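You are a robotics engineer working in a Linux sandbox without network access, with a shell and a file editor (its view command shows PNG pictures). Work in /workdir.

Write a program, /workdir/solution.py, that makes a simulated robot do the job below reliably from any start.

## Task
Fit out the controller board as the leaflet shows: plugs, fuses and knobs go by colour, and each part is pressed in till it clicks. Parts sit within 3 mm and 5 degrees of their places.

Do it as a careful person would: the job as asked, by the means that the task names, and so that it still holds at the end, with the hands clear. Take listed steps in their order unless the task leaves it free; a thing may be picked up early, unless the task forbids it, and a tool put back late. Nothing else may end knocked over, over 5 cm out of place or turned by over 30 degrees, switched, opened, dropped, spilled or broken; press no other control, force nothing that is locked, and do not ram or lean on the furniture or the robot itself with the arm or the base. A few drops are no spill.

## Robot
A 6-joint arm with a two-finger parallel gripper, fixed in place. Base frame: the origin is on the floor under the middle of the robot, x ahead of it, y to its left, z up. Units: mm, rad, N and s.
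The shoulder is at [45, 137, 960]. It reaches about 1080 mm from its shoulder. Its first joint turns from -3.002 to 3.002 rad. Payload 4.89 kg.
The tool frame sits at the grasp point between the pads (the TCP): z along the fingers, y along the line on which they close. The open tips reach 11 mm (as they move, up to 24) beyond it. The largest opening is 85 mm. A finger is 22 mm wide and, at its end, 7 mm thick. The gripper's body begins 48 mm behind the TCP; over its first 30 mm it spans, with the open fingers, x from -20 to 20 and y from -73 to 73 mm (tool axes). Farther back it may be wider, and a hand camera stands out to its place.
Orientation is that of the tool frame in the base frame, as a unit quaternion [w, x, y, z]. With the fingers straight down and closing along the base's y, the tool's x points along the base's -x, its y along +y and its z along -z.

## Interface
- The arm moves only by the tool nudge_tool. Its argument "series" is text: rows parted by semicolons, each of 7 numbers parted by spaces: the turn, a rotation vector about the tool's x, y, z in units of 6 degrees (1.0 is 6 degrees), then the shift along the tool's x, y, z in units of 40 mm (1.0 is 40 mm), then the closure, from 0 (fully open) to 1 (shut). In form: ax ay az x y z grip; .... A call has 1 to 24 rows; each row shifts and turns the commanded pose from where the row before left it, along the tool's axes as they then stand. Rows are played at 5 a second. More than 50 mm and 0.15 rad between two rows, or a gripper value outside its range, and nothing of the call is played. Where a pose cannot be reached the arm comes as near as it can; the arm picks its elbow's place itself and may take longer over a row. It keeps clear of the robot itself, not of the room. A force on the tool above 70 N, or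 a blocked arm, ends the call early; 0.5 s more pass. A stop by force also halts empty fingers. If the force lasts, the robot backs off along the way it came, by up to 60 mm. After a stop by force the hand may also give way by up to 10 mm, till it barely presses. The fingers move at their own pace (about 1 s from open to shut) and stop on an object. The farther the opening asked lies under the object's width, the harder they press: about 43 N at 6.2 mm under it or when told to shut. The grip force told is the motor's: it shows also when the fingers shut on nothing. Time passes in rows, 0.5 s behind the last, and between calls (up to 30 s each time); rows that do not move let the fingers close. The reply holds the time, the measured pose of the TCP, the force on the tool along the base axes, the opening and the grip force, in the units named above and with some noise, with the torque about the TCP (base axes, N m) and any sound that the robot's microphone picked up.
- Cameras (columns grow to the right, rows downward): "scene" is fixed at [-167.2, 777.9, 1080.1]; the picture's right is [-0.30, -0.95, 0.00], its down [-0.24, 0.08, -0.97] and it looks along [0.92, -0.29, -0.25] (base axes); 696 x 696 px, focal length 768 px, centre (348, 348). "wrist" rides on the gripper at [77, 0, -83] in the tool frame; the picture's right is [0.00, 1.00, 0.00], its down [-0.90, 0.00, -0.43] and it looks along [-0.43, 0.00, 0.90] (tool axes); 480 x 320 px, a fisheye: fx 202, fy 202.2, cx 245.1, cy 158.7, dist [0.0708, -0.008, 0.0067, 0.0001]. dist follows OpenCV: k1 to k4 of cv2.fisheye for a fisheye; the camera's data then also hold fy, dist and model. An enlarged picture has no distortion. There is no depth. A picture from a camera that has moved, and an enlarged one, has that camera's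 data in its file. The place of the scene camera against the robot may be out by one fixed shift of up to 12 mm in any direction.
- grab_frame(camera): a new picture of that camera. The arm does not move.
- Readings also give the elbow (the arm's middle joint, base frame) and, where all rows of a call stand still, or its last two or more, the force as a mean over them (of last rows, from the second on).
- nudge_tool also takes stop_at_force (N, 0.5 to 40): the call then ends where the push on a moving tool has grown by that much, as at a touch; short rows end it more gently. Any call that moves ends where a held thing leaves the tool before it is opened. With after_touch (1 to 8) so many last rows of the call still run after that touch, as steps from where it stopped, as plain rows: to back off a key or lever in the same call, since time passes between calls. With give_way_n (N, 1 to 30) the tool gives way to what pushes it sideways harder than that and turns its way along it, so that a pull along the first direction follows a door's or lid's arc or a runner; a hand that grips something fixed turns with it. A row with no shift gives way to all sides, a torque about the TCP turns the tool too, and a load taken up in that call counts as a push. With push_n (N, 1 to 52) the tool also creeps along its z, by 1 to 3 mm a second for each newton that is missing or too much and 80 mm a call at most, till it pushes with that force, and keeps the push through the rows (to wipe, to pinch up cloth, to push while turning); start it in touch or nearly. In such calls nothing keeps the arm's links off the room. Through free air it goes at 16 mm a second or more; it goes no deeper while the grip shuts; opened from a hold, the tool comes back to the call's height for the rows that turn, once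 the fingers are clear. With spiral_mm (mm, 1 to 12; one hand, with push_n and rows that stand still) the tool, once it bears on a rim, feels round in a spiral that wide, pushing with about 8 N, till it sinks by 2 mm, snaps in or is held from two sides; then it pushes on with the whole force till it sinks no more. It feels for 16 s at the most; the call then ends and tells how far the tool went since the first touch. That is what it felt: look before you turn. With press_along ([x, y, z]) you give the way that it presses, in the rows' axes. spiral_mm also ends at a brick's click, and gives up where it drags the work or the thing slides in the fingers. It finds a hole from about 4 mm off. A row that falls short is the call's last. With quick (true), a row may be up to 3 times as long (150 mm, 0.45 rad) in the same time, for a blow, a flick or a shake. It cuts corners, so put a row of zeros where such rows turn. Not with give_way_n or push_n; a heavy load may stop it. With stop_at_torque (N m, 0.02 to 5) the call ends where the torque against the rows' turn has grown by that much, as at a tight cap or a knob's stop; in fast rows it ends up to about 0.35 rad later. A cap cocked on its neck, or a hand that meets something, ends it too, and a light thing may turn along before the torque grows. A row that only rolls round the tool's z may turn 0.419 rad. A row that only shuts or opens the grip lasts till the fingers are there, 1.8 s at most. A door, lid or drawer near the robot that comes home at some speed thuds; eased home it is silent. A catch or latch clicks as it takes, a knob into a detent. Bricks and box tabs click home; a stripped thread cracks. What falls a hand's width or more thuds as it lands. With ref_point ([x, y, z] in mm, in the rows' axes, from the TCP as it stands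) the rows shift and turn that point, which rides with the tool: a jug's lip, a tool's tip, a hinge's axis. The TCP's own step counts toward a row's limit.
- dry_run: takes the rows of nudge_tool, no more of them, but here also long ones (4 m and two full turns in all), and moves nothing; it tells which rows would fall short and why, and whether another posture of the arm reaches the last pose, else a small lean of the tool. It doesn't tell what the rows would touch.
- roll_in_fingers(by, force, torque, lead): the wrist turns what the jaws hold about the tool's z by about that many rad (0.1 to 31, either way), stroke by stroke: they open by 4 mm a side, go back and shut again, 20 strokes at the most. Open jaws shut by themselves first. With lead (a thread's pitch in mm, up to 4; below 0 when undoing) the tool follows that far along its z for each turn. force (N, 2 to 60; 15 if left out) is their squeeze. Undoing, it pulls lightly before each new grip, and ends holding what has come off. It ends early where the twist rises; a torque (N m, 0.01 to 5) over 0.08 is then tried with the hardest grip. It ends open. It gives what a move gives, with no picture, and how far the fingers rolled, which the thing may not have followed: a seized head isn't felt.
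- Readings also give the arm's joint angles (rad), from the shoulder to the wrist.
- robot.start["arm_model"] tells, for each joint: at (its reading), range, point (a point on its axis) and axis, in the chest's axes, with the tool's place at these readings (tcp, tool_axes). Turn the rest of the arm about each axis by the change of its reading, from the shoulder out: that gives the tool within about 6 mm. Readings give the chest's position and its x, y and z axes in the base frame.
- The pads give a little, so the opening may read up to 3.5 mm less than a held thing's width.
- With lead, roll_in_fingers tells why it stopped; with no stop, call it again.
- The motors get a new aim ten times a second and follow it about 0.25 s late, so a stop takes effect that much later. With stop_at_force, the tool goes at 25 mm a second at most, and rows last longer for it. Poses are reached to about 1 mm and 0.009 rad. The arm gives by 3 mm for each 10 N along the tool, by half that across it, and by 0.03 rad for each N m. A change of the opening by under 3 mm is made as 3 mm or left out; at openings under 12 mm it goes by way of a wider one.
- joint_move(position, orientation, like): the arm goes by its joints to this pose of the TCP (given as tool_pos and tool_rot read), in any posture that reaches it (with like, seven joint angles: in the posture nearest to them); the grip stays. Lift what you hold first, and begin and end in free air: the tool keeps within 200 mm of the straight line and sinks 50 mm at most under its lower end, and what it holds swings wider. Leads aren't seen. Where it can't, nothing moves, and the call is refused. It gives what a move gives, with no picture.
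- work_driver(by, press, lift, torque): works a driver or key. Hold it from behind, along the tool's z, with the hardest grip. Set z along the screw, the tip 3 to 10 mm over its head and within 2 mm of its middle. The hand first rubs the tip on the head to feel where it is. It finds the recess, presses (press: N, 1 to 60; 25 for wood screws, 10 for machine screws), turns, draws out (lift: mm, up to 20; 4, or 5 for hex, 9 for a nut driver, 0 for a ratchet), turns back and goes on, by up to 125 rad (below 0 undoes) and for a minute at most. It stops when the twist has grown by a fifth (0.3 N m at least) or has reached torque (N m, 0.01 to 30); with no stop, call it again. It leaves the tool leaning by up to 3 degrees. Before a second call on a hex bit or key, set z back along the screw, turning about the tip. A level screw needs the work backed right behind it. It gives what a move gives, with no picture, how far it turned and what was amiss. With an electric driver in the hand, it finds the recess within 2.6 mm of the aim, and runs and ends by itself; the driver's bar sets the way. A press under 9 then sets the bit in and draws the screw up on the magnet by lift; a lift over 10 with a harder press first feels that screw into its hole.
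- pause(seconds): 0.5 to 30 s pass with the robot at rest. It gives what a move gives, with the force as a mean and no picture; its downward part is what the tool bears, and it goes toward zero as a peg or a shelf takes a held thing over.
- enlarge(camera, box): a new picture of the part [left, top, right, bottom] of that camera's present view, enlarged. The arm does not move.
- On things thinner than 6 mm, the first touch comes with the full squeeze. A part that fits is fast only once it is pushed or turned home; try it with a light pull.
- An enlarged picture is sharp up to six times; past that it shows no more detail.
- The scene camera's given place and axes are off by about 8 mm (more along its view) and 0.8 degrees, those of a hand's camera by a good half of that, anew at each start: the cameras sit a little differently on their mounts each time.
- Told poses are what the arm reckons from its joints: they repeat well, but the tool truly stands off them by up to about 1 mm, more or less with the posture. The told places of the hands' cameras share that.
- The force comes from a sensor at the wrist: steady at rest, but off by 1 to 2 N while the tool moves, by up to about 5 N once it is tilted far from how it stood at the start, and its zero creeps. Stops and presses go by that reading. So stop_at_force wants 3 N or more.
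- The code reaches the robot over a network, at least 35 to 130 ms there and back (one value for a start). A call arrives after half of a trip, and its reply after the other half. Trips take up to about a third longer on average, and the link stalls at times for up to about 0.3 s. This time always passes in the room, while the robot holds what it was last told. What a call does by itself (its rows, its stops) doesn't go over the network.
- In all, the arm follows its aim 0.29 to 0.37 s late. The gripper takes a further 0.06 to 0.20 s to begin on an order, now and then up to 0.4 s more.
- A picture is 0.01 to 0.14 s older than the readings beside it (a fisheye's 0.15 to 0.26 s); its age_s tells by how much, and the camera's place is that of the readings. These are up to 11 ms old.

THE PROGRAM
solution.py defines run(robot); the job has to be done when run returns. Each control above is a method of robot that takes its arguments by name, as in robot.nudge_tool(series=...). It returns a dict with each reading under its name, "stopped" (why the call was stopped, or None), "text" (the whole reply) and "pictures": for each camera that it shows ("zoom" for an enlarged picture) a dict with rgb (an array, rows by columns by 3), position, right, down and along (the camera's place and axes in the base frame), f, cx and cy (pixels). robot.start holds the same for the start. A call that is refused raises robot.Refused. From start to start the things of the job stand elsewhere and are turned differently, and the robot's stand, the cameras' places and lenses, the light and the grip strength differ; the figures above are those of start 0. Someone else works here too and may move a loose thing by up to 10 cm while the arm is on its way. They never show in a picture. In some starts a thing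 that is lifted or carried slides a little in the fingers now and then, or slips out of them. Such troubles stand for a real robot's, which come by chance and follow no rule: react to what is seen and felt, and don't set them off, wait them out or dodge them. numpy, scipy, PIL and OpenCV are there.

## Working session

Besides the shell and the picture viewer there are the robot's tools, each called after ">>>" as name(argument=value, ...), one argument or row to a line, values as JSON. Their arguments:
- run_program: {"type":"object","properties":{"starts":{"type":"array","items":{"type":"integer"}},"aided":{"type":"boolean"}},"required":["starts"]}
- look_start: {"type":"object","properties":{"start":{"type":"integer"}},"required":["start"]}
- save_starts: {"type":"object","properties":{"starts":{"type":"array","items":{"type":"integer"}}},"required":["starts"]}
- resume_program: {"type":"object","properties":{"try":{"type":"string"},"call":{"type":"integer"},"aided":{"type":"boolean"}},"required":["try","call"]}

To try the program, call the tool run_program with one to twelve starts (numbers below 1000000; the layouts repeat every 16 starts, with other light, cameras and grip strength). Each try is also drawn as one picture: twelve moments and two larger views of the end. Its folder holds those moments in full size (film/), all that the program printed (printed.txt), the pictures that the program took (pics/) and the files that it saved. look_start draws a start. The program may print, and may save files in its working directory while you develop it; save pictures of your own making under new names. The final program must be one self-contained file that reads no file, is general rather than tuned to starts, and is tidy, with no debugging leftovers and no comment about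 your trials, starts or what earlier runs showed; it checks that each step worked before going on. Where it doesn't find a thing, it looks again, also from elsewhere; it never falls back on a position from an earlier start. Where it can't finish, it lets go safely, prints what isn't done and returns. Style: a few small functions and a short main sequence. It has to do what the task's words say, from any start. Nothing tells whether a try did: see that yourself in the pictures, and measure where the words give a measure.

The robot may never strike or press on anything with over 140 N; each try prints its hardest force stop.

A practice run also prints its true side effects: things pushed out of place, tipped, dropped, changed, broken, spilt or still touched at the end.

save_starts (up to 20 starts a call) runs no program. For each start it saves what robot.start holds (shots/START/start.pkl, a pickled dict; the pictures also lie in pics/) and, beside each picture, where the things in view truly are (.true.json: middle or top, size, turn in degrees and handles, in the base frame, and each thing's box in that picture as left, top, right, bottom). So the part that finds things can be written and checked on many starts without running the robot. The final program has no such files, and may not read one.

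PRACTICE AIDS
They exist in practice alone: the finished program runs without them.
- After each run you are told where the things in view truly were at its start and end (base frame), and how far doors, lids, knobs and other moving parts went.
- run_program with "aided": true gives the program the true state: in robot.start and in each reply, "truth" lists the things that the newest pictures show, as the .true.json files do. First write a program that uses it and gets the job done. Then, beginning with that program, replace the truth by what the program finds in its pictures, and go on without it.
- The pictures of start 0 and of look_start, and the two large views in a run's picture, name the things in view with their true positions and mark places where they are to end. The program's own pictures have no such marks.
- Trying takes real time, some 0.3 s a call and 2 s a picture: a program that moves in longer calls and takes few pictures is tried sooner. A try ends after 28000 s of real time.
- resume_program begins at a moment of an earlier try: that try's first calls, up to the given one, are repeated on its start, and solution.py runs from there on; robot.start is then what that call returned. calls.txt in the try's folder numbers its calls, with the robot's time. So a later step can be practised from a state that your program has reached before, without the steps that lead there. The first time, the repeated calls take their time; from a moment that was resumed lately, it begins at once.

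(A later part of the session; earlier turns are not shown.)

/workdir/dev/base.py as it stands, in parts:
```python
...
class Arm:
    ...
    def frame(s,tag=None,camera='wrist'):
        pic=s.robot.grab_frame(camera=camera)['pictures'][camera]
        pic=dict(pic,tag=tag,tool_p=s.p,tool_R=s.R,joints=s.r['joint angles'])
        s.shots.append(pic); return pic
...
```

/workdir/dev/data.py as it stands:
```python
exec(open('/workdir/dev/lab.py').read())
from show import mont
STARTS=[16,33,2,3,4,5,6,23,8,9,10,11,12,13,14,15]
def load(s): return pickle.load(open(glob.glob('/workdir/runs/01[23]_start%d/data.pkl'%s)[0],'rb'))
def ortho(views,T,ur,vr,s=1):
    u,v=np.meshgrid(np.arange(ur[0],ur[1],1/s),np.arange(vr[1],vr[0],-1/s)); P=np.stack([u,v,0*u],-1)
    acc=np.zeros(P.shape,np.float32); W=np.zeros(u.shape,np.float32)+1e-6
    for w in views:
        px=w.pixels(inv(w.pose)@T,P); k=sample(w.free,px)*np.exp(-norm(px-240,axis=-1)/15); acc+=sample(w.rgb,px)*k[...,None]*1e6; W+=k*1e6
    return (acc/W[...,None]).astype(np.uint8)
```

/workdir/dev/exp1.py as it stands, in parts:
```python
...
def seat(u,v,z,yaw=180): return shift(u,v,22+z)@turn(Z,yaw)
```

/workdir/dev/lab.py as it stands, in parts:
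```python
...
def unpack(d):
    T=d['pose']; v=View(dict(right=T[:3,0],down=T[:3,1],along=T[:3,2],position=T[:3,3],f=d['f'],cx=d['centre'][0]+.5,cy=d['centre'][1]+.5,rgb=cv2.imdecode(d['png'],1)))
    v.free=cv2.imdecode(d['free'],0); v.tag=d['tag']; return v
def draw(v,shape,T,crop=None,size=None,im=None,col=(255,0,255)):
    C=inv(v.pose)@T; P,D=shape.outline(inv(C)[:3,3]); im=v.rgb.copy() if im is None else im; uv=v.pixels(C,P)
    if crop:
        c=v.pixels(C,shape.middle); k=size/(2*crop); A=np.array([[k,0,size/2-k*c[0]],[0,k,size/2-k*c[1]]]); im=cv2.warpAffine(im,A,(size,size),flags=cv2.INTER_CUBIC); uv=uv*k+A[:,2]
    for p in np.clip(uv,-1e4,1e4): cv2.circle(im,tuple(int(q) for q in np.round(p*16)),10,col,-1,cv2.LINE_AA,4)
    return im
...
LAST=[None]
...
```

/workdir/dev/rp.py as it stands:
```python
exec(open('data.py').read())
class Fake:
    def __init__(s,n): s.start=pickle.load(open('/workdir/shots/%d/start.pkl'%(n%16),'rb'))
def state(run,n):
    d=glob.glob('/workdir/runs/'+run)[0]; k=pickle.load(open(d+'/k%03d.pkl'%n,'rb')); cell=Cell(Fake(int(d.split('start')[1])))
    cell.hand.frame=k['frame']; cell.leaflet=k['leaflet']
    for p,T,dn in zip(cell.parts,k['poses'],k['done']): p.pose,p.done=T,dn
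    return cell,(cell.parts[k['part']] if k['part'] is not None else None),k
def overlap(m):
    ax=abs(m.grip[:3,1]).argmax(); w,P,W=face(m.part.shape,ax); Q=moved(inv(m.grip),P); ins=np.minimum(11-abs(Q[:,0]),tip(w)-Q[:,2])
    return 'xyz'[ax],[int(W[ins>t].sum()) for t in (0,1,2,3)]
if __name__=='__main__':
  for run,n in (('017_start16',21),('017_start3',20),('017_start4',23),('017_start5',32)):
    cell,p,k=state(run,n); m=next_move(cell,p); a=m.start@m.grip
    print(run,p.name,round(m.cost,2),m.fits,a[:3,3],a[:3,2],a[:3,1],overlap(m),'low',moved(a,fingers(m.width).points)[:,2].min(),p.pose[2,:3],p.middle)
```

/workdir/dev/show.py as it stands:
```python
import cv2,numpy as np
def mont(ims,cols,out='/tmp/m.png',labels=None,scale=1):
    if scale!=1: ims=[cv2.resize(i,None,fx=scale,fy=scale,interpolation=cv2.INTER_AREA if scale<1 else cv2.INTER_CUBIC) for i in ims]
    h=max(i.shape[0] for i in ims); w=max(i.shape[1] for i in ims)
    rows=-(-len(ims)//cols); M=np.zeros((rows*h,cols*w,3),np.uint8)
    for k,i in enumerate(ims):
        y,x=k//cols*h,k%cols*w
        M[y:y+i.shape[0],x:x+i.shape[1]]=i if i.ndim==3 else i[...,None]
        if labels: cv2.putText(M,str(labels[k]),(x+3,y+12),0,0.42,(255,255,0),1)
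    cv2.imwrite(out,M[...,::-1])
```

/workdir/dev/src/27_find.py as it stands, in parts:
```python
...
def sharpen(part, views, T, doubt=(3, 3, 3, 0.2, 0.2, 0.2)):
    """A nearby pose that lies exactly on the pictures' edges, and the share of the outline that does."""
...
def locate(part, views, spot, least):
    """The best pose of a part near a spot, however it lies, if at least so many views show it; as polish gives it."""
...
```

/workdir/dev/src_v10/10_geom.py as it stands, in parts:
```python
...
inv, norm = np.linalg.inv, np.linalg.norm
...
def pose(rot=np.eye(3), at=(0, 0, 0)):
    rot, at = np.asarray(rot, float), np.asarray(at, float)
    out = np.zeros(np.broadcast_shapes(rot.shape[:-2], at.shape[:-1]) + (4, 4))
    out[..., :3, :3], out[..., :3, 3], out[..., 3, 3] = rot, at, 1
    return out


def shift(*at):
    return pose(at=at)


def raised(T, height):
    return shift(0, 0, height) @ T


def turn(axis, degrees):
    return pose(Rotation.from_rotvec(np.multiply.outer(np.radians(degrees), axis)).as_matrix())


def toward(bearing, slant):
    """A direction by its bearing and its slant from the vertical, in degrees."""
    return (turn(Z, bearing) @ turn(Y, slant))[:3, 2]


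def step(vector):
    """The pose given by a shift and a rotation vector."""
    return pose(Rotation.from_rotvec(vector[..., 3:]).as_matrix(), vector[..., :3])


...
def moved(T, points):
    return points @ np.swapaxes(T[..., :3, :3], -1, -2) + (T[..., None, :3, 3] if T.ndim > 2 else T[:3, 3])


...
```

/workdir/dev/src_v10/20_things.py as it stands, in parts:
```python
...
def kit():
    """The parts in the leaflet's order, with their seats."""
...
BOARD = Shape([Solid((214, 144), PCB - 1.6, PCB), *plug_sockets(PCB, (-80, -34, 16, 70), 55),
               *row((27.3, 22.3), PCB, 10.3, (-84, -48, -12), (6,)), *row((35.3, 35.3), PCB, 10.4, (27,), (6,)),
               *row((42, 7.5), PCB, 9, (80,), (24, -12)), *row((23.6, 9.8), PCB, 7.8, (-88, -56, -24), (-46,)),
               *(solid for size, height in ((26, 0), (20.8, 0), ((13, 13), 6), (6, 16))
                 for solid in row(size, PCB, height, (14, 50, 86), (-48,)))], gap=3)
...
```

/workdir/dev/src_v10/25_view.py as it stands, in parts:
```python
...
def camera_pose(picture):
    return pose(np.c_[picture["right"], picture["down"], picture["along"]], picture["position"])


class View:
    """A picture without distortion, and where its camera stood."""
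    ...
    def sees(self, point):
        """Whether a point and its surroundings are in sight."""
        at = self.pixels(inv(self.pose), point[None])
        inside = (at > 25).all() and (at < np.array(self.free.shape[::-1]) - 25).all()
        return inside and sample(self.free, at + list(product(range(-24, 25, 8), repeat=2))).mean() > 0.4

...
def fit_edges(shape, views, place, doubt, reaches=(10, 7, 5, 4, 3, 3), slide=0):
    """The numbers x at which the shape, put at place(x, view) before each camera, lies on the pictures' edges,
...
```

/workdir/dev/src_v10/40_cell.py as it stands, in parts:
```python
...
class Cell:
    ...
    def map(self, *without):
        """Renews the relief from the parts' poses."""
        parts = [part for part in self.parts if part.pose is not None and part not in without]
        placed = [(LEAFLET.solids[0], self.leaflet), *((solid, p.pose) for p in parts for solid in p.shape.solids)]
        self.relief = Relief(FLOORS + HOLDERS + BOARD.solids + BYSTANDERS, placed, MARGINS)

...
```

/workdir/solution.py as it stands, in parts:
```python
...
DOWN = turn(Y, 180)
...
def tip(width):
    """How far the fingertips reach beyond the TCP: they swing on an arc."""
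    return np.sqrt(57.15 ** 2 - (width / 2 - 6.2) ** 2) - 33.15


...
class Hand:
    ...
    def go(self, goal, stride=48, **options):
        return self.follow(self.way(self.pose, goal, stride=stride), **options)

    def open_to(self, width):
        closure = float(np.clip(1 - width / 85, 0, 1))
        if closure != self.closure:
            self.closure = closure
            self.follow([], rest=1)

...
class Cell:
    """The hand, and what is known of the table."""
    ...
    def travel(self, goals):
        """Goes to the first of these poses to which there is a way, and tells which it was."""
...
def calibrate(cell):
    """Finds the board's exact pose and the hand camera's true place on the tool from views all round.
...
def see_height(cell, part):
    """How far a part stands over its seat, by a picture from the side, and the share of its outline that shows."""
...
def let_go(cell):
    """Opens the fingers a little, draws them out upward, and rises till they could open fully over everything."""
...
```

```bash
cd /workdir/runs; awk '{printf "%s:%s:%s ", $1,$2,substr($4,1,1)} END{print ""}' 027_start271/calls.txt | fold -w 200 | sed -n 10,24p; cat 027_start271/pics/$(ls 027_start271/pics | grep json | sed -n 50p); ls 027_start271/pics | grep png | tr '\n' ' ' | cut -c1-2500
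```

```text
e 166:349.0:n 167:354.6:n 168:357.1:n 169:357.2:e 170:359.1:n 171:361.5:n 172:363.0:n 173:364.3:n 174:369.8:n 175:372.0:n 176:372.0:e 177:375.0:n 178:379.3:n 179:381.3:n 180:382.8:n 181:383.9:n 182:38
6.0:n 183:391.5:n 184:391.6:e 185:395.6:n 186:395.7:e 187:401.2:n 188:402.4:n 189:402.4:e 190:408.0:n 191:410.7:n 192:410.8:e 193:414.6:n 194:418.8:n 195:418.9:e 196:420.8:n 197:422.9:n 198:424.2:n 19
9:425.6:n 200:428.7:n 201:428.8:e 202:432.2:n 203:436.0:n 204:439.5:n 205:442.1:n 206:443.9:n 207:445.0:n 208:447.0:n 209:449.7:n 210:449.8:e 211:452.8:n 212:452.9:e 213:458.2:n 214:458.3:e 215:463.8:
n 216:466.8:n 217:466.8:e 218:470.6:n 219:473.9:n 220:474.0:e 221:475.9:n 222:478.3:n 223:479.6:n 224:480.9:n 225:484.3:n 226:484.4:e 227:488.7:n 228:492.0:n 229:496.1:n 230:498.0:n 231:499.5:n 232:50
0.5:n 233:502.5:n 234:505.2:n 235:505.3:e 236:509.1:n 237:509.2:e 238:512.6:n 239:512.6:e 240:518.2:n 241:519.3:n 242:519.4:e 243:522.2:n 244:527.8:n 245:529.9:n 246:530.0:e 247:531.9:n 248:534.2:n 24
9:535.8:n 250:537.1:n 251:542.6:n 252:545.8:n 253:545.8:e 254:549.2:n 255:553.2:n 256:555.1:n 257:556.7:n 258:557.8:n 259:559.8:n 260:564.8:n 261:564.8:e 262:568.4:n 263:568.5:e 264:573.9:n 265:573.9:
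e 266:577.9:n 267:577.9:e 268:580.8:n 269:586.4:n 270:589.9:n 271:590.0:e 272:591.9:n 273:594.1:n 274:595.4:n 275:596.7:n 276:602.5:n 277:606.0:n 278:606.1:e 279:608.9:n 280:613.1:n 281:616.6:n 282:61
9.2:n 283:620.8:n 284:621.9:n 285:623.9:n 286:629.0:n 287:629.1:e 288:632.5:n 289:632.6:e 290:636.1:n 291:636.2:e 292:640.1:n 293:640.2:e 294:642.9:n 295:648.5:n 296:648.5:e 297:650.3:n 298:652.6:n 29
9:654.1:n 300:655.5:n 301:661.2:n 302:662.7:n 303:662.8:e 304:665.8:n 305:670.1:n 306:673.7:n 307:675.6:n 308:677.4:n 309:678.5:n 310:680.5:n 311:682.8:n 312:682.9:e 313:686.9:n 314:686.9:e 315:692.5:
n 316:693.6:n 317:693.7:e 318:699.2:n 319:702.3:n 320:702.4:e 321:705.5:n 322:711.0:n 323:714.0:n 324:714.0:e 325:716.0:n 326:718.1:n 327:720.1:n 328:721.4:n 329:726.9:n 330:730.7:n 331:730.8:e 332:73
4.4:n 333:738.3:n 334:740.2:n 335:741.8:n 336:742.7:n 337:744.5:n 338:749.5:n 339:749.5:e 340:753.0:n 341:753.0:e 342:757.0:n 343:757.0:e 344:761.8:n 345:762.1:e 346:764.8:n 347:770.4:n 348:772.7:n 34
9:772.8:e 350:774.7:n 351:777.1:n 352:779.2:n 353:780.6:n 354:786.1:n 355:787.6:n 356:787.7:e 357:792.0:n 358:795.7:n 359:797.6:n 360:799.2:n 361:800.3:n 362:802.1:n 363:805.2:n 364:805.3:e 365:809.3:
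n 366:809.4:e 367:812.7:n 368:812.8:e 369:816.8:n 370:816.8:e 371:825.1:n 372:830.7:n 373:836.2:n 374:838.5:n 375:838.6:e 376:840.6:n 377:842.8:n 378:844.1:n 379:845.4:n 380:851.0:n 381:852.9:n 382:85
3.0:e 383:855.9:n 384:859.6:n 385:862.5:n 386:864.7:n 387:866.2:n 388:867.2:n 389:869.4:n 390:871.5:n 391:871.6:e 392:875.8:n 393:875.8:e 394:881.4:n 395:881.5:e 396:886.4:n 397:886.5:e 398:889.6:n 39
9:894.1:n 400:894.2:e 401:896.2:n 402:898.5:n 403:899.8:n 404:901.2:n 405:906.7:n 406:907.6:n 407:910.1:n 408:912.1:n 409:913.2:n 410:914.8:n 411:916.1:n 412:918.2:n 413:921.5:n 414:921.6:e 415:925.5:
{"position": [575.6, 668.5, 925.4], "right": [0.9904, 0.1381, -0.0086], "down": [0.1223, -0.9027, -0.4126], "along": [-0.0647, 0.4075, -0.9109], "f": 994.8, "cx": 251.4, "cy": -26.2, "age_s": 0.212}000_scene.png 000_wrist.png 001_scene.png 003_zoom.png 006_zoom.png 008_zoom.png 011_zoom.png 013_zoom.png 016_zoom.png 018_zoom.png 021_zoom.png 023_zoom.png 026_zoom.png 028_zoom.png 030_zoom.png 033_zoom.png 035_zoom.png 038_zoom.png 040_zoom.png 043_zoom.png 045_zoom.png 048_zoom.png 050_zoom.png 053_zoom.png 055_zoom.png 058_zoom.png 060_zoom.png 063_zoom.png 065_zoom.png 068_zoom.png 070_zoom.png 073_zoom.png 075_zoom.png 078_zoom.png 080_zoom.png 083_zoom.png 086_zoom.png 088_zoom.png 091_zoom.png 095_zoom.png 110_zoom.png 112_zoom.png 115_zoom.png 118_zoom.png 125_zoom.png 135_zoom.png 137_zoom.png 139_zoom.png 142_zoom.png 148_zoom.png 156_zoom.png 165_zoom.png 168_zoom.png 170_zoom.png 174_zoom.png 177_zoom.png 192_zoom.png 194_zoom.png 197_zoom.png 202_zoom.png 209_zoom.png 218_zoom.png 221_zoom.png 224_zoom.png 227_zoom.png 231_zoom.png 237_zoom.png 247_zoom.png 249_zoom.png 251_zoom.png 255_zoom.png 258_zoom.png 264_zoom.png 274_zoom.png 276_zoom.png 278_zoom.png 282_zoom.png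 286_zoom.png 294_zoom.png 302_zoom.png 304_zoom.png 306_zoom.png 309_zoom.png 313_zoom.png 320_zoom.png 330_zoom.png 332_zoom.png 334_zoom.png 336_zoom.png 340_zoom.png 347_zoom.png 357_zoom.png 359_zoom.png 362_zoom.png 365_zoom.png 370_zoom.png 377_zoom.png 385_zoom.png 388_zoom.png 390_zoom.png 392_zoom.png 396_zoom.png 403_zoom.png 412_zoom.png 414_zoom.png 416_zoom.png 418_zoom.png 424_zoom.png 431_zoom.png 440_zoom.png 442_zoom.png 444_zoom.png 447_zoom.png 450_zoom.png 464_zoom.png 466_zoom.png 468_zoom.png 473_zoom.png 480_zoom.png 488_zoom.png 490_zoom.png 492_zoom.png 494_zoom.png 498_zoom.png 511_zoom.png 514_zoom.png 517_zoom.png 522_zoom.png 530_zoom.png 539_zoom.png 541_zoom.png 543_zoom.png 545_zoom.png 549_zoom.png 555_zoom.png 564_zoom.png 566_zoom.png 568_zoom.png 570_zoom.png 573_zoom.png 580_zoom.png 589_zoom.png 591_zoom.png 593_zoom.png 595_zoom.png 598_zoom.png 604_zoom.png 616_zoom.png 
```

```bash
cd /workdir/dev; export OMP_NUM_THREADS=1 OPENBLAS_NUM_THREADS=1; sed -n 380,406p ../runs/026_start253/log.txt | cut -c1-230; cat > /tmp/h.py <<'E'
exec(open('data.py').read())
K=kit(); ims=[]; lab=[]
for run,green in (('027_start271',(634,577)),('027_start259',(705,506))):
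    F=turn(Z,-45); o=np.r_[green,0]-moved(F,np.array([-80,55,0.])); o[2]=750; F=shift(*o)@F
    for j in sorted(glob.glob('/workdir/runs/%s/pics/*_zoom.json'%run)):
        d=json.load(open(j)); C=inv(F)@camera_pose(d)
        p=K[6]; p.pose=p.seat; s=C[:3,3]-p.middle
        if norm(s)>200 or s@toward(-90,55)/norm(s)<0.97: continue
        d['rgb']=cv2.imread(j[:-4]+'png')[...,::-1].copy(); v=View(d,inv(F))
        for slide in (60,30,0):
            x,sh=fit_edges(BOARD,[v],lambda x,view:inv(view.pose)@step(x),(6,6,3,.01,.01,.01),(8,8,6,4,3,3),slide); v.pose=inv(step(x))@v.pose
        out=[]
        for p in K[5:8]:
            p.pose=p.seat
            if not v.sees(p.middle): continue
            seen,share=max((sharpen(p,[v],raised(p.seat,h),(.5,.5,.5,.01,.01,.01)) for h in range(4)),key=lambda f:f[1]); off=(seen-p.seat)[:3,3]; s=v.pose[:3,3]-p.middle
            if share>.55: out.append((p.seat[0,3],round(float(share),2),round(off[2]-s[2]*(off[:2]@s[:2])/(s[:2]@s[:2]),2)))
        print(run,j[-13:],round(float(sh),2),[tuple(map(float,o)) for o in out])
        if len(out)>=2: ims.append(cv2.resize(v.rgb,(480,480))); lab.append(run[-3:]+' '+j[-13:-10])
mont(ims[:6],3,labels=lab)
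E
python3 /tmp/h.py
```

```text
 694.0       . 6 {'stop_at_force': 6} [315.04 -83.04  42.86] F [ 2.97 -1.7   3.5 ] w 48.8  
 696.4       . 8 {'stop_at_force': 5} [312.63 -81.48  30.16] F [ 3.11 -1.41  3.7 ] w 48.8  
 698.4       . 1  [312.56 -81.56  30.26] F [ 3.11 -1.13  4.1 ] w 41.9  
 698.4 gripped 41.9 [ 0.85  0.04 -0.01 -0.   -0.    0.  ]
 699.7       . 3  [314.26 -83.96  46.06] F [ 2.97 -1.55  2.8 ] w 41.9  
 704.9       . 22  [79.81  1.42 88.86] F [-0.85 -1.27 -0.9 ] w 41.9  
 704.9 in hand [0.98] [-0.04 -0.54  0.08 -0.07 -0.   -0.29]
 704.9       keep 49 hand
 704.9 board 0.85 [-0.23  0.18 -0.01]
 704.9       keep 50 board
 708.7       . 21 {'stop_at_force': 4} [80.    2.81 71.76] F [-1.06 -1.91 -0.7 ] w 41.9 stopped in row 15: the force on the tool changed by as much as was ask 
 708.7 touch [0.23 0.71 5.42]
 712.4       . 16 {'stop_at_force': 28} [80.14  2.81 65.46] F [-0.85 -1.27  2.  ] w 41.9 stopped in row 16: the force on the tool changed by as much as was ask {'heard': 'snap'}
 715.2       . 14 {'stop_at_force': 31} [80.14  3.52 65.16] F [-0.71 -0.42  2.1 ] w 41.9 stopped in row 11: the force on the tool changed by as much as was ask 
 715.2 pressed [ 0.37  1.41 -1.18] 1
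 716.4       . 1  [80.21  3.16 64.96] F [-1.06 -1.06 -1.3 ] w 46.8  
 718.0       . 4  [80.21  3.44 93.06] F [-0.64 -1.34 -1.8 ] w 46.8  
 718.9       . 1  [80.14  3.23 94.16] F [-0.71 -0.99 -1.8 ] w 46.8  
 718.9 clear 70.24179219736381
 720.8       . 1  [80.14  3.23 94.16] F [-0.71 -1.13 -1.6 ] w 84.8  
 724.6       . 15  [ 75.64 -37.78 120.66] F [2.33 0.07 1.8 ] w 84.8  
 724.6       keep 51 height
 724.6 height purple card 0.96 [0.21 1.16 0.37] 
 727.5       . 10  [110.98  -3.54 120.16] F [ 0.21  0.35 -0.2 ] w 84.8  
 733.0       . 23  [ 56.02  31.01 109.56] F [ 0.14 -1.98 -0.7 ] w 84.8  
 738.6       . 24  [ 51.56  26.27 111.66] F [ 0.85 -2.12  0.7 ] w 84.8  
 738.6 inspect purple card [ 80. -12.  43.] 926 0.64 [ 0.42  1.03 44.    3.13  0.   -0.  ]
027_start271 115_zoom.json 0.92 []
027_start271 156_zoom.json 0.91 []
027_start271 302_zoom.json 0.68 [(-12.0, 0.89, -0.38)]
027_start271 330_zoom.json 0.67 [(-48.0, 0.89, -0.33)]
027_start271 347_zoom.json 0.53 [(-48.0, 0.82, -0.14)]
027_start271 357_zoom.json 0.7 [(-84.0, 0.87, -0.14)]
027_start271 388_zoom.json 0.81 []
027_start259 323_zoom.json 0.0 []
027_start259 369_zoom.json 0.67 [(-12.0, 0.89, -0.38)]
027_start259 397_zoom.json 0.66 [(-48.0, 0.72, -0.45)]Traceback (most recent call last):
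  File "/tmp/h.py", line 20, in <module>
    mont(ims[:6],3,labels=lab)
    ~~~~^^^^^^^^^^^^^^^^^^^^^^
  File "/workdir/dev/show.py", line 4, in mont
    h=max(i.shape[0] for i in ims); w=max(i.shape[1] for i in ims)
ValueError: max() iterable argument is empty
```

View /tmp/m.png

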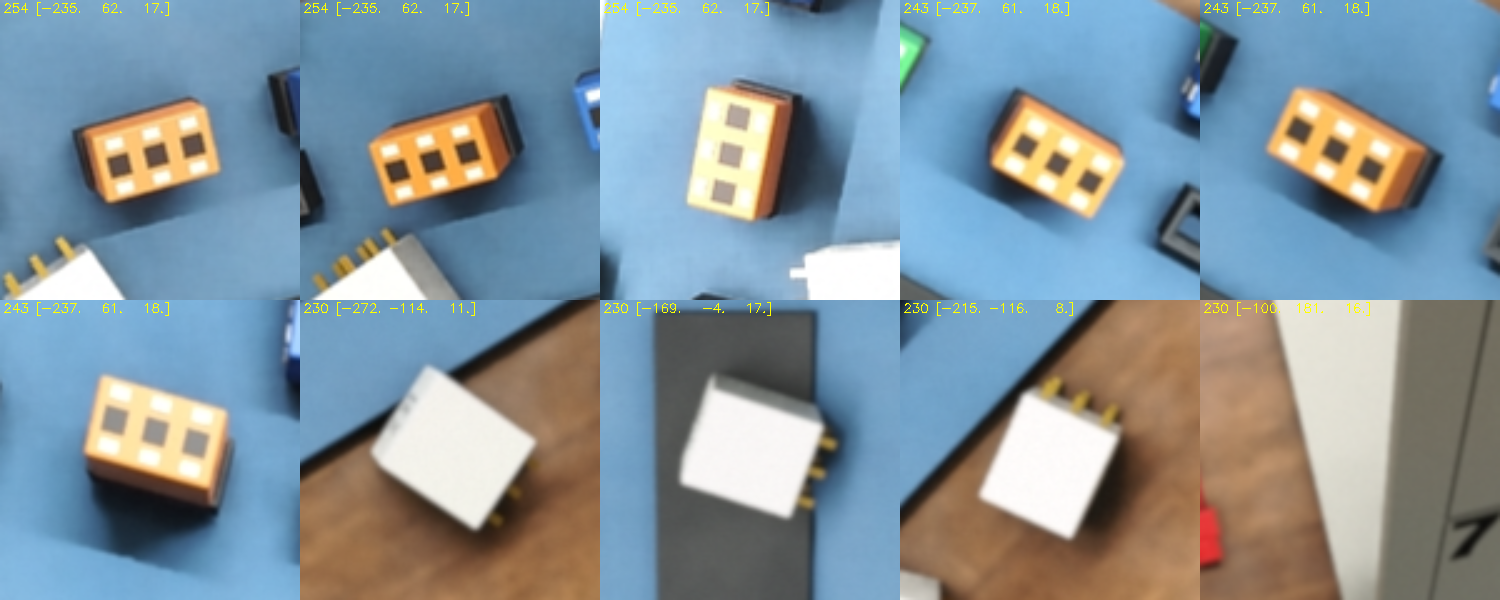

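```bash
cd /workdir/dev; export OMP_NUM_THREADS=1 OPENBLAS_NUM_THREADS=1; cat > /tmp/h.py <<'E'
exec(open('rp.py').read().split("if __name__")[0])
cell,p,k=state('026_start253',52); V=[unpack(d) for d in k['views']]
print([(round(r[0]),round(float(r[2]),2),round(float(r[1][2,2]),2)) for r in (locate(p,V,p.middle,2) for _ in range(5))])
K=kit(); ims=[]; lab=[]
for run,green,first in (('027_start271',(634,577),330),('027_start259',(705,506),397)):
    F=turn(Z,-45); o=np.r_[green,0]-moved(F,np.array([-80,55,0.])); o[2]=750; F=shift(*o)@F
    for j in sorted(glob.glob('/workdir/runs/%s/pics/*_zoom.json'%run)):
        if int(j.split('/')[-1][:-10])<first: continue
        d=json.load(open(j)); C=inv(F)@camera_pose(d)
        p=K[6]; p.pose=p.seat; s=C[:3,3]-p.middle
        if norm(s)>260 or s[2]/norm(s)>0.85: continue
        d['rgb']=cv2.imread(j[:-4]+'png')[...,::-1].copy(); v=View(d,inv(F))
        if not v.sees(p.middle): continue
        for slide in (60,30,0):
            x,sh=fit_edges(BOARD,[v],lambda x,view:inv(view.pose)@step(x),(6,6,3,.01,.01,.01),(8,8,6,4,3,3),slide); v.pose=inv(step(x))@v.pose
        out=[]
        for p in K[5:8]:
            p.pose=p.seat
            if not v.sees(p.middle): continue
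            seen,share=max((sharpen(p,[v],raised(p.seat,h),(.5,.5,.5,.01,.01,.01)) for h in range(4)),key=lambda f:f[1]); off=(seen-p.seat)[:3,3]; s=v.pose[:3,3]-p.middle
            if share>.4: out.append((p.seat[0,3],round(float(share),2),round(off[2]-s[2]*(off[:2]@s[:2])/(s[:2]@s[:2]),2)))
        print(run,j[-13:],round(float(sh),2),[tuple(map(float,o)) for o in out])
        if sh>.35 and any(o[0]==-48 for o in out): ims.append(draw(v,K[6].shape,K[6].seat,260,380)); lab.append(run[-3:]+' '+j[-13:-10])
mont(ims[:12],4,labels=lab)
E
python3 /tmp/h.py
```

```text
[(903, 0.81, 1.0), (903, 0.81, 1.0), (903, 0.81, 1.0), (903, 0.81, 1.0), (903, 0.81, 1.0)]
027_start271 330_zoom.json 0.67 [(-48.0, 0.89, -0.33)]
027_start271 347_zoom.json 0.53 [(-48.0, 0.82, -0.14)]
027_start271 431_zoom.json 0.51 [(-84.0, 0.54, -0.07)]
027_start271 440_zoom.json 0.78 [(-48.0, 0.52, 0.79), (-84.0, 0.73, 1.01)]
027_start259 397_zoom.json 0.66 [(-48.0, 0.72, -0.45)]
027_start259 549_zoom.json 0.75 [(-84.0, 0.8, -0.0)]
027_start259 622_zoom.json 0.65 [(-48.0, 0.56, -0.0), (-84.0, 0.75, -0.01)]
027_start259 794_zoom.json 0.68 [(-12.0, 0.82, 1.98), (-48.0, 0.57, -0.02)]
```

View /tmp/m.png

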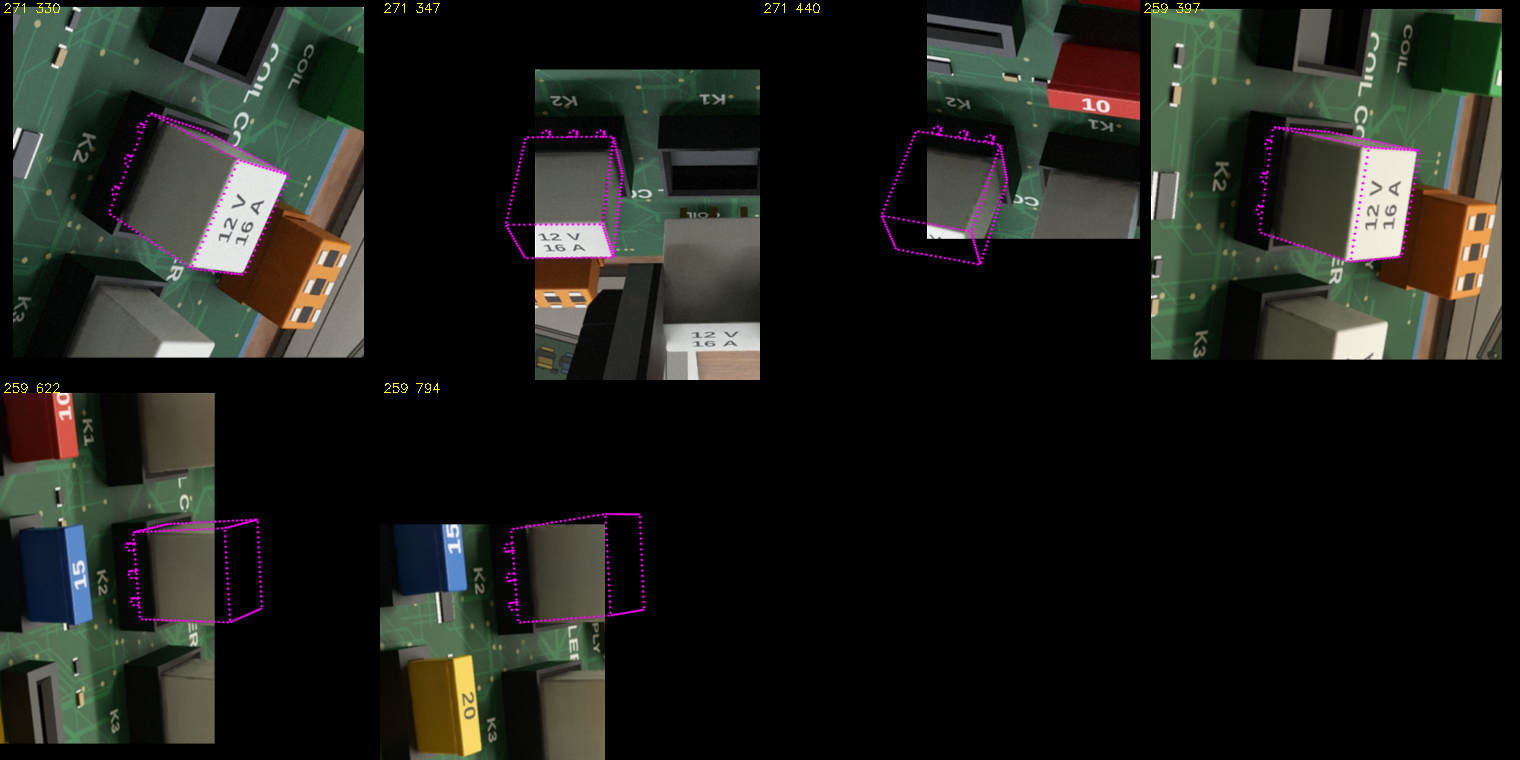

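>>> save_starts(
  starts=[271,259],
)

```text
shots/271: start.pkl, pics/000_scene.true.json, pics/000_wrist.true.json
shots/259: start.pkl, pics/000_scene.true.json, pics/000_wrist.true.json
```

```bash
cd /workdir; cmp solution.py dev/solution_v10.py && echo same; tail -2 runs/027_start271/calls.txt runs/027_start259/calls.txt; cat > dev/xpull.py <<'E'
exec(open('/workdir/dev/lab.py').read())
def run(robot):
    now=robot.start
    s,green=(271,(634,577)) if now['time_s']<1500 else (259,(705,506))
    class P:
        start=pickle.load(open('/workdir/shots/%d/start.pkl'%s,'rb'))
        def __getattr__(_,k): return getattr(robot,k)
    cell=Cell(P()); h=cell.hand; h.reading=now
    F=turn(Z,-45); o=np.r_[green,0]-moved(F,np.array([-80,55,0.])); o[2]=750; h.frame=shift(*o)@F
    for p in cell.parts: p.pose,p.done=p.seat,True
    cell.map(); print('calibrated',calibrate(cell))
    for p in cell.parts[5:8]: print(p.seat[0,3],'height',see_height(cell,p))
    t=LAST[0]; t=t['things'] if isinstance(t,dict) else t
    print([{k:v for k,v in x.items() if k!='box'} for x in t if 'relay' in x['name']])
    for p in (cell.parts[6],cell.parts[5],cell.parts[7]):
        h.open_to(26)
        poses=raised(p.seat,14+tip(17))@turn(Z,(0,180))@DOWN
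        cell.travel(raised(T,25) for T in poses)
        h.go(raised(h.pose,-25),stride=3,stop_at_force=5); h.open_to(0); z=h.pose[2,3]; out=[]
        f0=robot.pause(seconds=0.6)['wrist_force'][2]
        for i in range(9):
            h.go(raised(h.pose,1.5),stride=1,rest=3); out.append((round(float(h.pose[2,3]-z),1),round(h.reading['wrist_force'][2]-f0,1),h.reading.get('heard','')))
        print('pull',p.seat[0,3],'w',h.width,out)
        h.go(raised(h.pose,z-h.pose[2,3]),stride=1.5,stop_at_force=10); let_go(cell)
E
echo "exec(open('/workdir/dev/xpull.py').read())" > solution.py
```

```text
sametail: option used in invalid context -- 2
```

>>> resume_program(
  try="runs/027_start271",
  call=561,
  aided=true,
)

```text
start 271: the program ran to its end; ended at 1388 s after 75 calls; force stops 0; side effects: none; picture: runs/029_start271/film.png
truly, at the start (base frame, mm): green terminal plug middle [534.0, 747.0, 761.0], turned 100.0 degrees; orange terminal plug middle [569.0, 701.0, 763.0], turned 9.0 degrees; blue terminal plug middle [622.0, 718.0, 757.0], turned -129.0 degrees; grey terminal plug middle [590.0, 629.0, 768.0], turned -45.0 degrees; white relay middle [338.0, 631.0, 758.0], turned 5.0 degrees; white relay middle [401.0, 705.0, 761.0], turned -3.0 degrees; white relay middle [487.0, 616.0, 767.0], turned -12.0 degrees; red fuse middle [432.0, 585.0, 759.0], turned -65.0 degrees; blue fuse middle [468.0, 540.0, 759.0], turned 107.0 degrees; yellow fuse middle [397.0, 652.0, 759.0], turned -57.0 degrees; plug-in transformer middle [907.0, 298.0, 770.0], turned -86.0 degrees; purple driver card middle [859.0, 213.0, 757.0], turned 3.0 degrees; purple driver card middle [592.0, 384.0, 761.0], turned -74.0 degrees; red knob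 middle [779.0, 239.0, 764.0], turned 150.0 degrees; white knob middle [725.0, 296.0, 764.0], turned 104.0 degrees; blue knob middle [767.0, 286.0, 764.0], turned -45.0 degrees
truly, at the end (base frame, mm): green terminal plug middle [634.0, 577.0, 784.0], turned 135.0 degrees; orange terminal plug middle [667.0, 544.0, 784.0], turned 135.0 degrees; blue terminal plug middle [702.0, 509.0, 784.0], turned 135.0 degrees; grey terminal plug middle [741.0, 471.0, 784.0], turned -45.0 degrees; white relay middle [597.0, 545.0, 792.0], turned 135.0 degrees; white relay middle [623.0, 519.0, 792.0], turned 135.0 degrees; white relay middle [648.0, 494.0, 792.0], turned 135.0 degrees; red fuse middle [558.0, 511.0, 783.0], turned 136.0 degrees; blue fuse middle [580.0, 488.0, 783.0], turned 135.0 degrees; yellow fuse middle [602.0, 466.0, 783.0], turned 136.0 degrees; plug-in transformer middle [675.0, 467.0, 787.0], turned -45.0 degrees; purple driver card middle [726.0, 442.0, 792.0], turned 135.0 degrees; purple driver card middle [701.0, 417.0, 792.0], turned 135.0 degrees; red knob middle [628.0, 438.0, 786.0], turned 137.0 degrees; white knob middle [653.0, 412.0, 786.0], turned 88.0 degrees; blue knob middle [679.0, 387.0, 786.0], turned -47.0 degrees
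calibrated False
-12.0 height (np.float64(5.516734676966254), np.float32(0.3128412))
-48.0 height (np.float64(5.234620343081273), np.float32(0.29187614))
-84.0 height (np.float64(4.969207763253656), np.float32(0.35417396))
[{'name': 'white relay', 'centre': [597.0, 545.0, 787.0], 'size': [22.0, 17.0, 29.0], 'yaw': 135.0, 'tilt': 0, 'foot_top_z': [772.0, 802.0]}, {'name': 'white relay', 'centre': [623.0, 519.0, 788.0], 'size': [22.0, 17.0, 29.0], 'yaw': 135.0, 'tilt': 3, 'foot_top_z': [772.0, 803.0]}, {'name': 'white relay', 'centre': [648.0, 494.0, 787.0], 'size': [22.0, 17.0, 29.0], 'yaw': 135.0, 'tilt': 2, 'foot_top_z': [772.0, 802.0]}]
pull -48.0 w 16.8 [(0.0, -3.0, ''), (0.0, -8.9, ''), (2.0, -9.5, ''), (7.5, 1.4, 'pop'), (8.3, -0.5, ''), (9.0, -0.9, ''), (11.0, -0.8, ''), (12.6, -0.6, ''), (14.3, -1.0, '')]
pull -12.0 w 16.8 [(0.0, -3.0, ''), (0.0, -8.8, ''), (2.2, -9.3, ''), (3.3, -9.3, ''), (8.3, 0.8, 'pop'), (9.2, -0.1, ''), (11.2, -0.4, ''), (12.8, -0.4, ''), (14.4, -0.6, '')]
pull -84.0 w 16.8 [(0.0, -3.1, ''), (0.0, -8.8, ''), (0.9, -9.3, ''), (2.8, -10.0, ''), (8.1, 0.4, 'pop'), (9.1, -1.1, ''), (10.6, -1.2, ''), (12.2, -1.0, ''), (13.8, -1.0, '')]
```

```bash
cd /workdir; cp dev/solution_v10.py solution.py; cd dev; export OMP_NUM_THREADS=1 OPENBLAS_NUM_THREADS=1; ls ../runs/029_start271/pics | grep png | tail -14 | tr '\n' ' '; grep -h "board is not where" ../runs/*/log.txt | wc -l; grep -l "board is not where" ../runs/*/log.txt; grep -h " board 0" ../runs/02[356]*/log.txt | awk '{print $3}' | sort -n | head -8 | tr '\n' ' '; grep calibrate ../runs/024*/log.txt | awk 'NR%3==0' | cut -c1-170; cat > /tmp/c.py <<'E'
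exec(open('rp.py').read().split("if __name__")[0])
cell=Cell(Fake(271)); F=turn(Z,-45); o=np.r_[634,577,0]-moved(F,np.array([-80,55,0.])); o[2]=750; F=shift(*o)@F; cell.hand.frame=F
for p in cell.parts: p.pose,p.done=p.seat,True
J=sorted(glob.glob('/workdir/runs/029_start271/pics/*_zoom.json'))[-11:-3]; V=[]
for j in J:
    d=json.load(open(j)); d['rgb']=cv2.imread(j[:-4]+'png')[...,::-1].copy(); V.append(View(d,inv(F)))
it=iter(V); cell.look=lambda *a:next(it)
def note(*a): print(*a)
print(calibrate(cell))
mont([cv2.resize(draw(v,BOARD,np.eye(4),im=(v.rgb*(0.5+0.5*v.free[...,None])).astype(np.uint8)),(380,380)) for v in V],4)
E
python3 /tmp/c.py
```

```text
620_zoom.png 622_zoom.png 624_zoom.png 626_zoom.png 628_zoom.png 630_zoom.png 632_zoom.png 634_zoom.png 636_zoom.png 638_zoom.png 640_zoom.png 5
../runs/019_start203/log.txt
../runs/019_start204/log.txt
../runs/019_start205/log.txt
../runs/019_start206/log.txt
../runs/019_start207/log.txt
0.58 0.59 0.6 0.61 0.61 0.62 0.62 0.62 ../runs/024_start228/log.txt:  30.2 calibrate [-0. -0.  0.] [-0.  0.  0.] 0.87958455 [544.   445.52 750.6 ]
../runs/024_start229/log.txt:  31.7 calibrate [ 0. -0. -0.] [-0.01 -0.01 -0.  ] 0.84631294 [650.41 480.07 750.48]
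../runs/024_start230/log.txt:  30.0 calibrate [0. 0. 0.] [ 0.01 -0.   -0.02] 0.725014 [579.15 550.22 750.45]
../runs/024_start231/log.txt:  34.3 calibrate [-0. -0.  0.] [-0.01 -0.    0.  ] 0.82746035 [721.71 410.11 750.17]
../runs/024_start902/log.txt:  31.3 calibrate [ 0.01 -0.    0.  ] [-0.01 -0.05 -0.01] 0.8187965 [579.68 551.48 750.69]
../runs/024_start902/log.txt: 634.5 calibrate [-0. -0. -0.] [-0.  0.  0.] 0.80139005 [579.93 551.89 750.69]
../runs/024_start902/log.txt:1325.7 calibrate [ 0.  0. -0.] [ 0.01 -0.01 -0.01] 0.81062955 [580.76 552.34 750.72]
../runs/024_start902/log.txt:1828.3 calibrate [ 0.  0. -0.] [ 0.   -0.01 -0.01] 0.8116306 [581.05 552.6  750.59]
../runs/024_start905/log.txt:  34.6 calibrate [ 0. -0.  0.] [-0.02 -0.01 -0.01] 0.7791684 [651.38 551.41 749.84]
../runs/024_start905/log.txt: 575.1 calibrate [-0.11  0.04  0.  ] [0.18 0.48 0.12] 0.71914154 [651.8  551.53 749.75]
../runs/024_start905/log.txt:1119.9 calibrate [-0.02 -0.   -0.01] [-0.02  0.06  0.04] 0.753881 [652.3  551.83 749.61]
../runs/024_start905/log.txt:1648.4 calibrate [-0.  0.  0.] [ 0.01  0.02 -0.01] 0.78320646 [652.67 552.25 749.67]
calibrate [3.44 6.78 4.38] [57.96 -8.07 -4.16] 0.43500763 [651.77 480.88 748.  ]
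calibrate [1.42 7.57 1.29] [37.72 -8.28  2.27] 0.39528033 [652.01 481.09 747.95]
calibrate [1.17 0.16 0.3 ] [ 0.75 -5.67  3.63] 0.41516507 [651.9  481.08 748.4 ]
False
```

View /tmp/m.png

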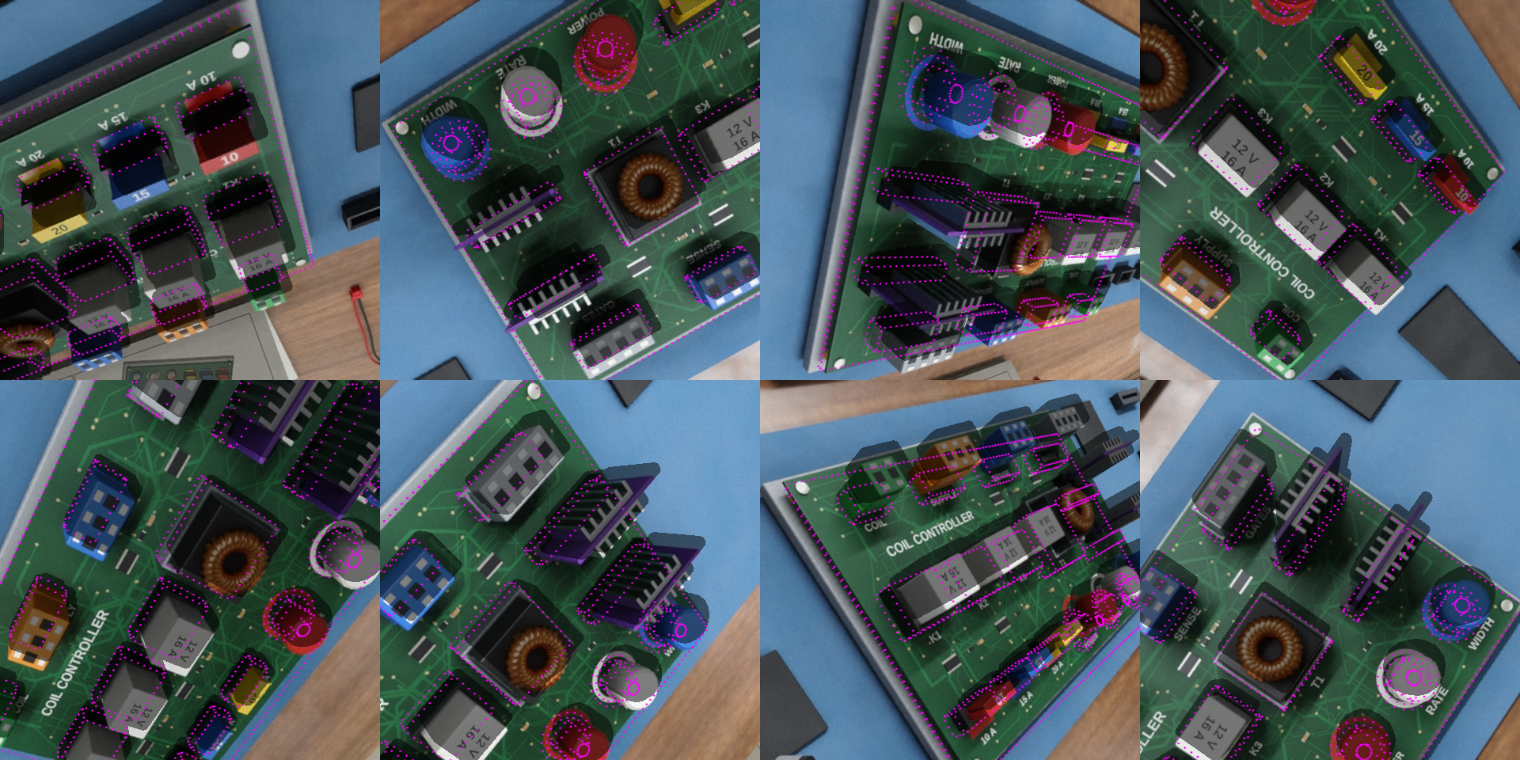

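```bash
cd /workdir; cat > dev/xtilt.py <<'E'
exec(open('/workdir/dev/lab.py').read())
def label(cell, part):
    t=LAST[0]
    if not t: return ''
    want=moved(cell.hand.frame@part.seat,part.shape.middle); things=t['things'] if isinstance(t,dict) else t
    x=min(things,key=lambda x:norm(np.array(x['centre'])-want))
    return 'true z %s tilt %s yaw %s'%(x['centre'][2],x.get('tilt'),x.get('yaw'))
_run=run
def run(robot):
    _run(robot); seen={}
    for cam in ('scene','wrist'):
        t=robot.grab_frame(camera=cam)['truth']; t=t['things'] if isinstance(t,dict) else t
        for x in t: seen[tuple(x['centre'])]=(x['name'],x.get('tilt'))
    print('tilts',len(seen),[v for v in seen.values() if v[1]])
E
echo "exec(open('/workdir/dev/xtilt.py').read())" > solution.py
```

```text
(no output)
```

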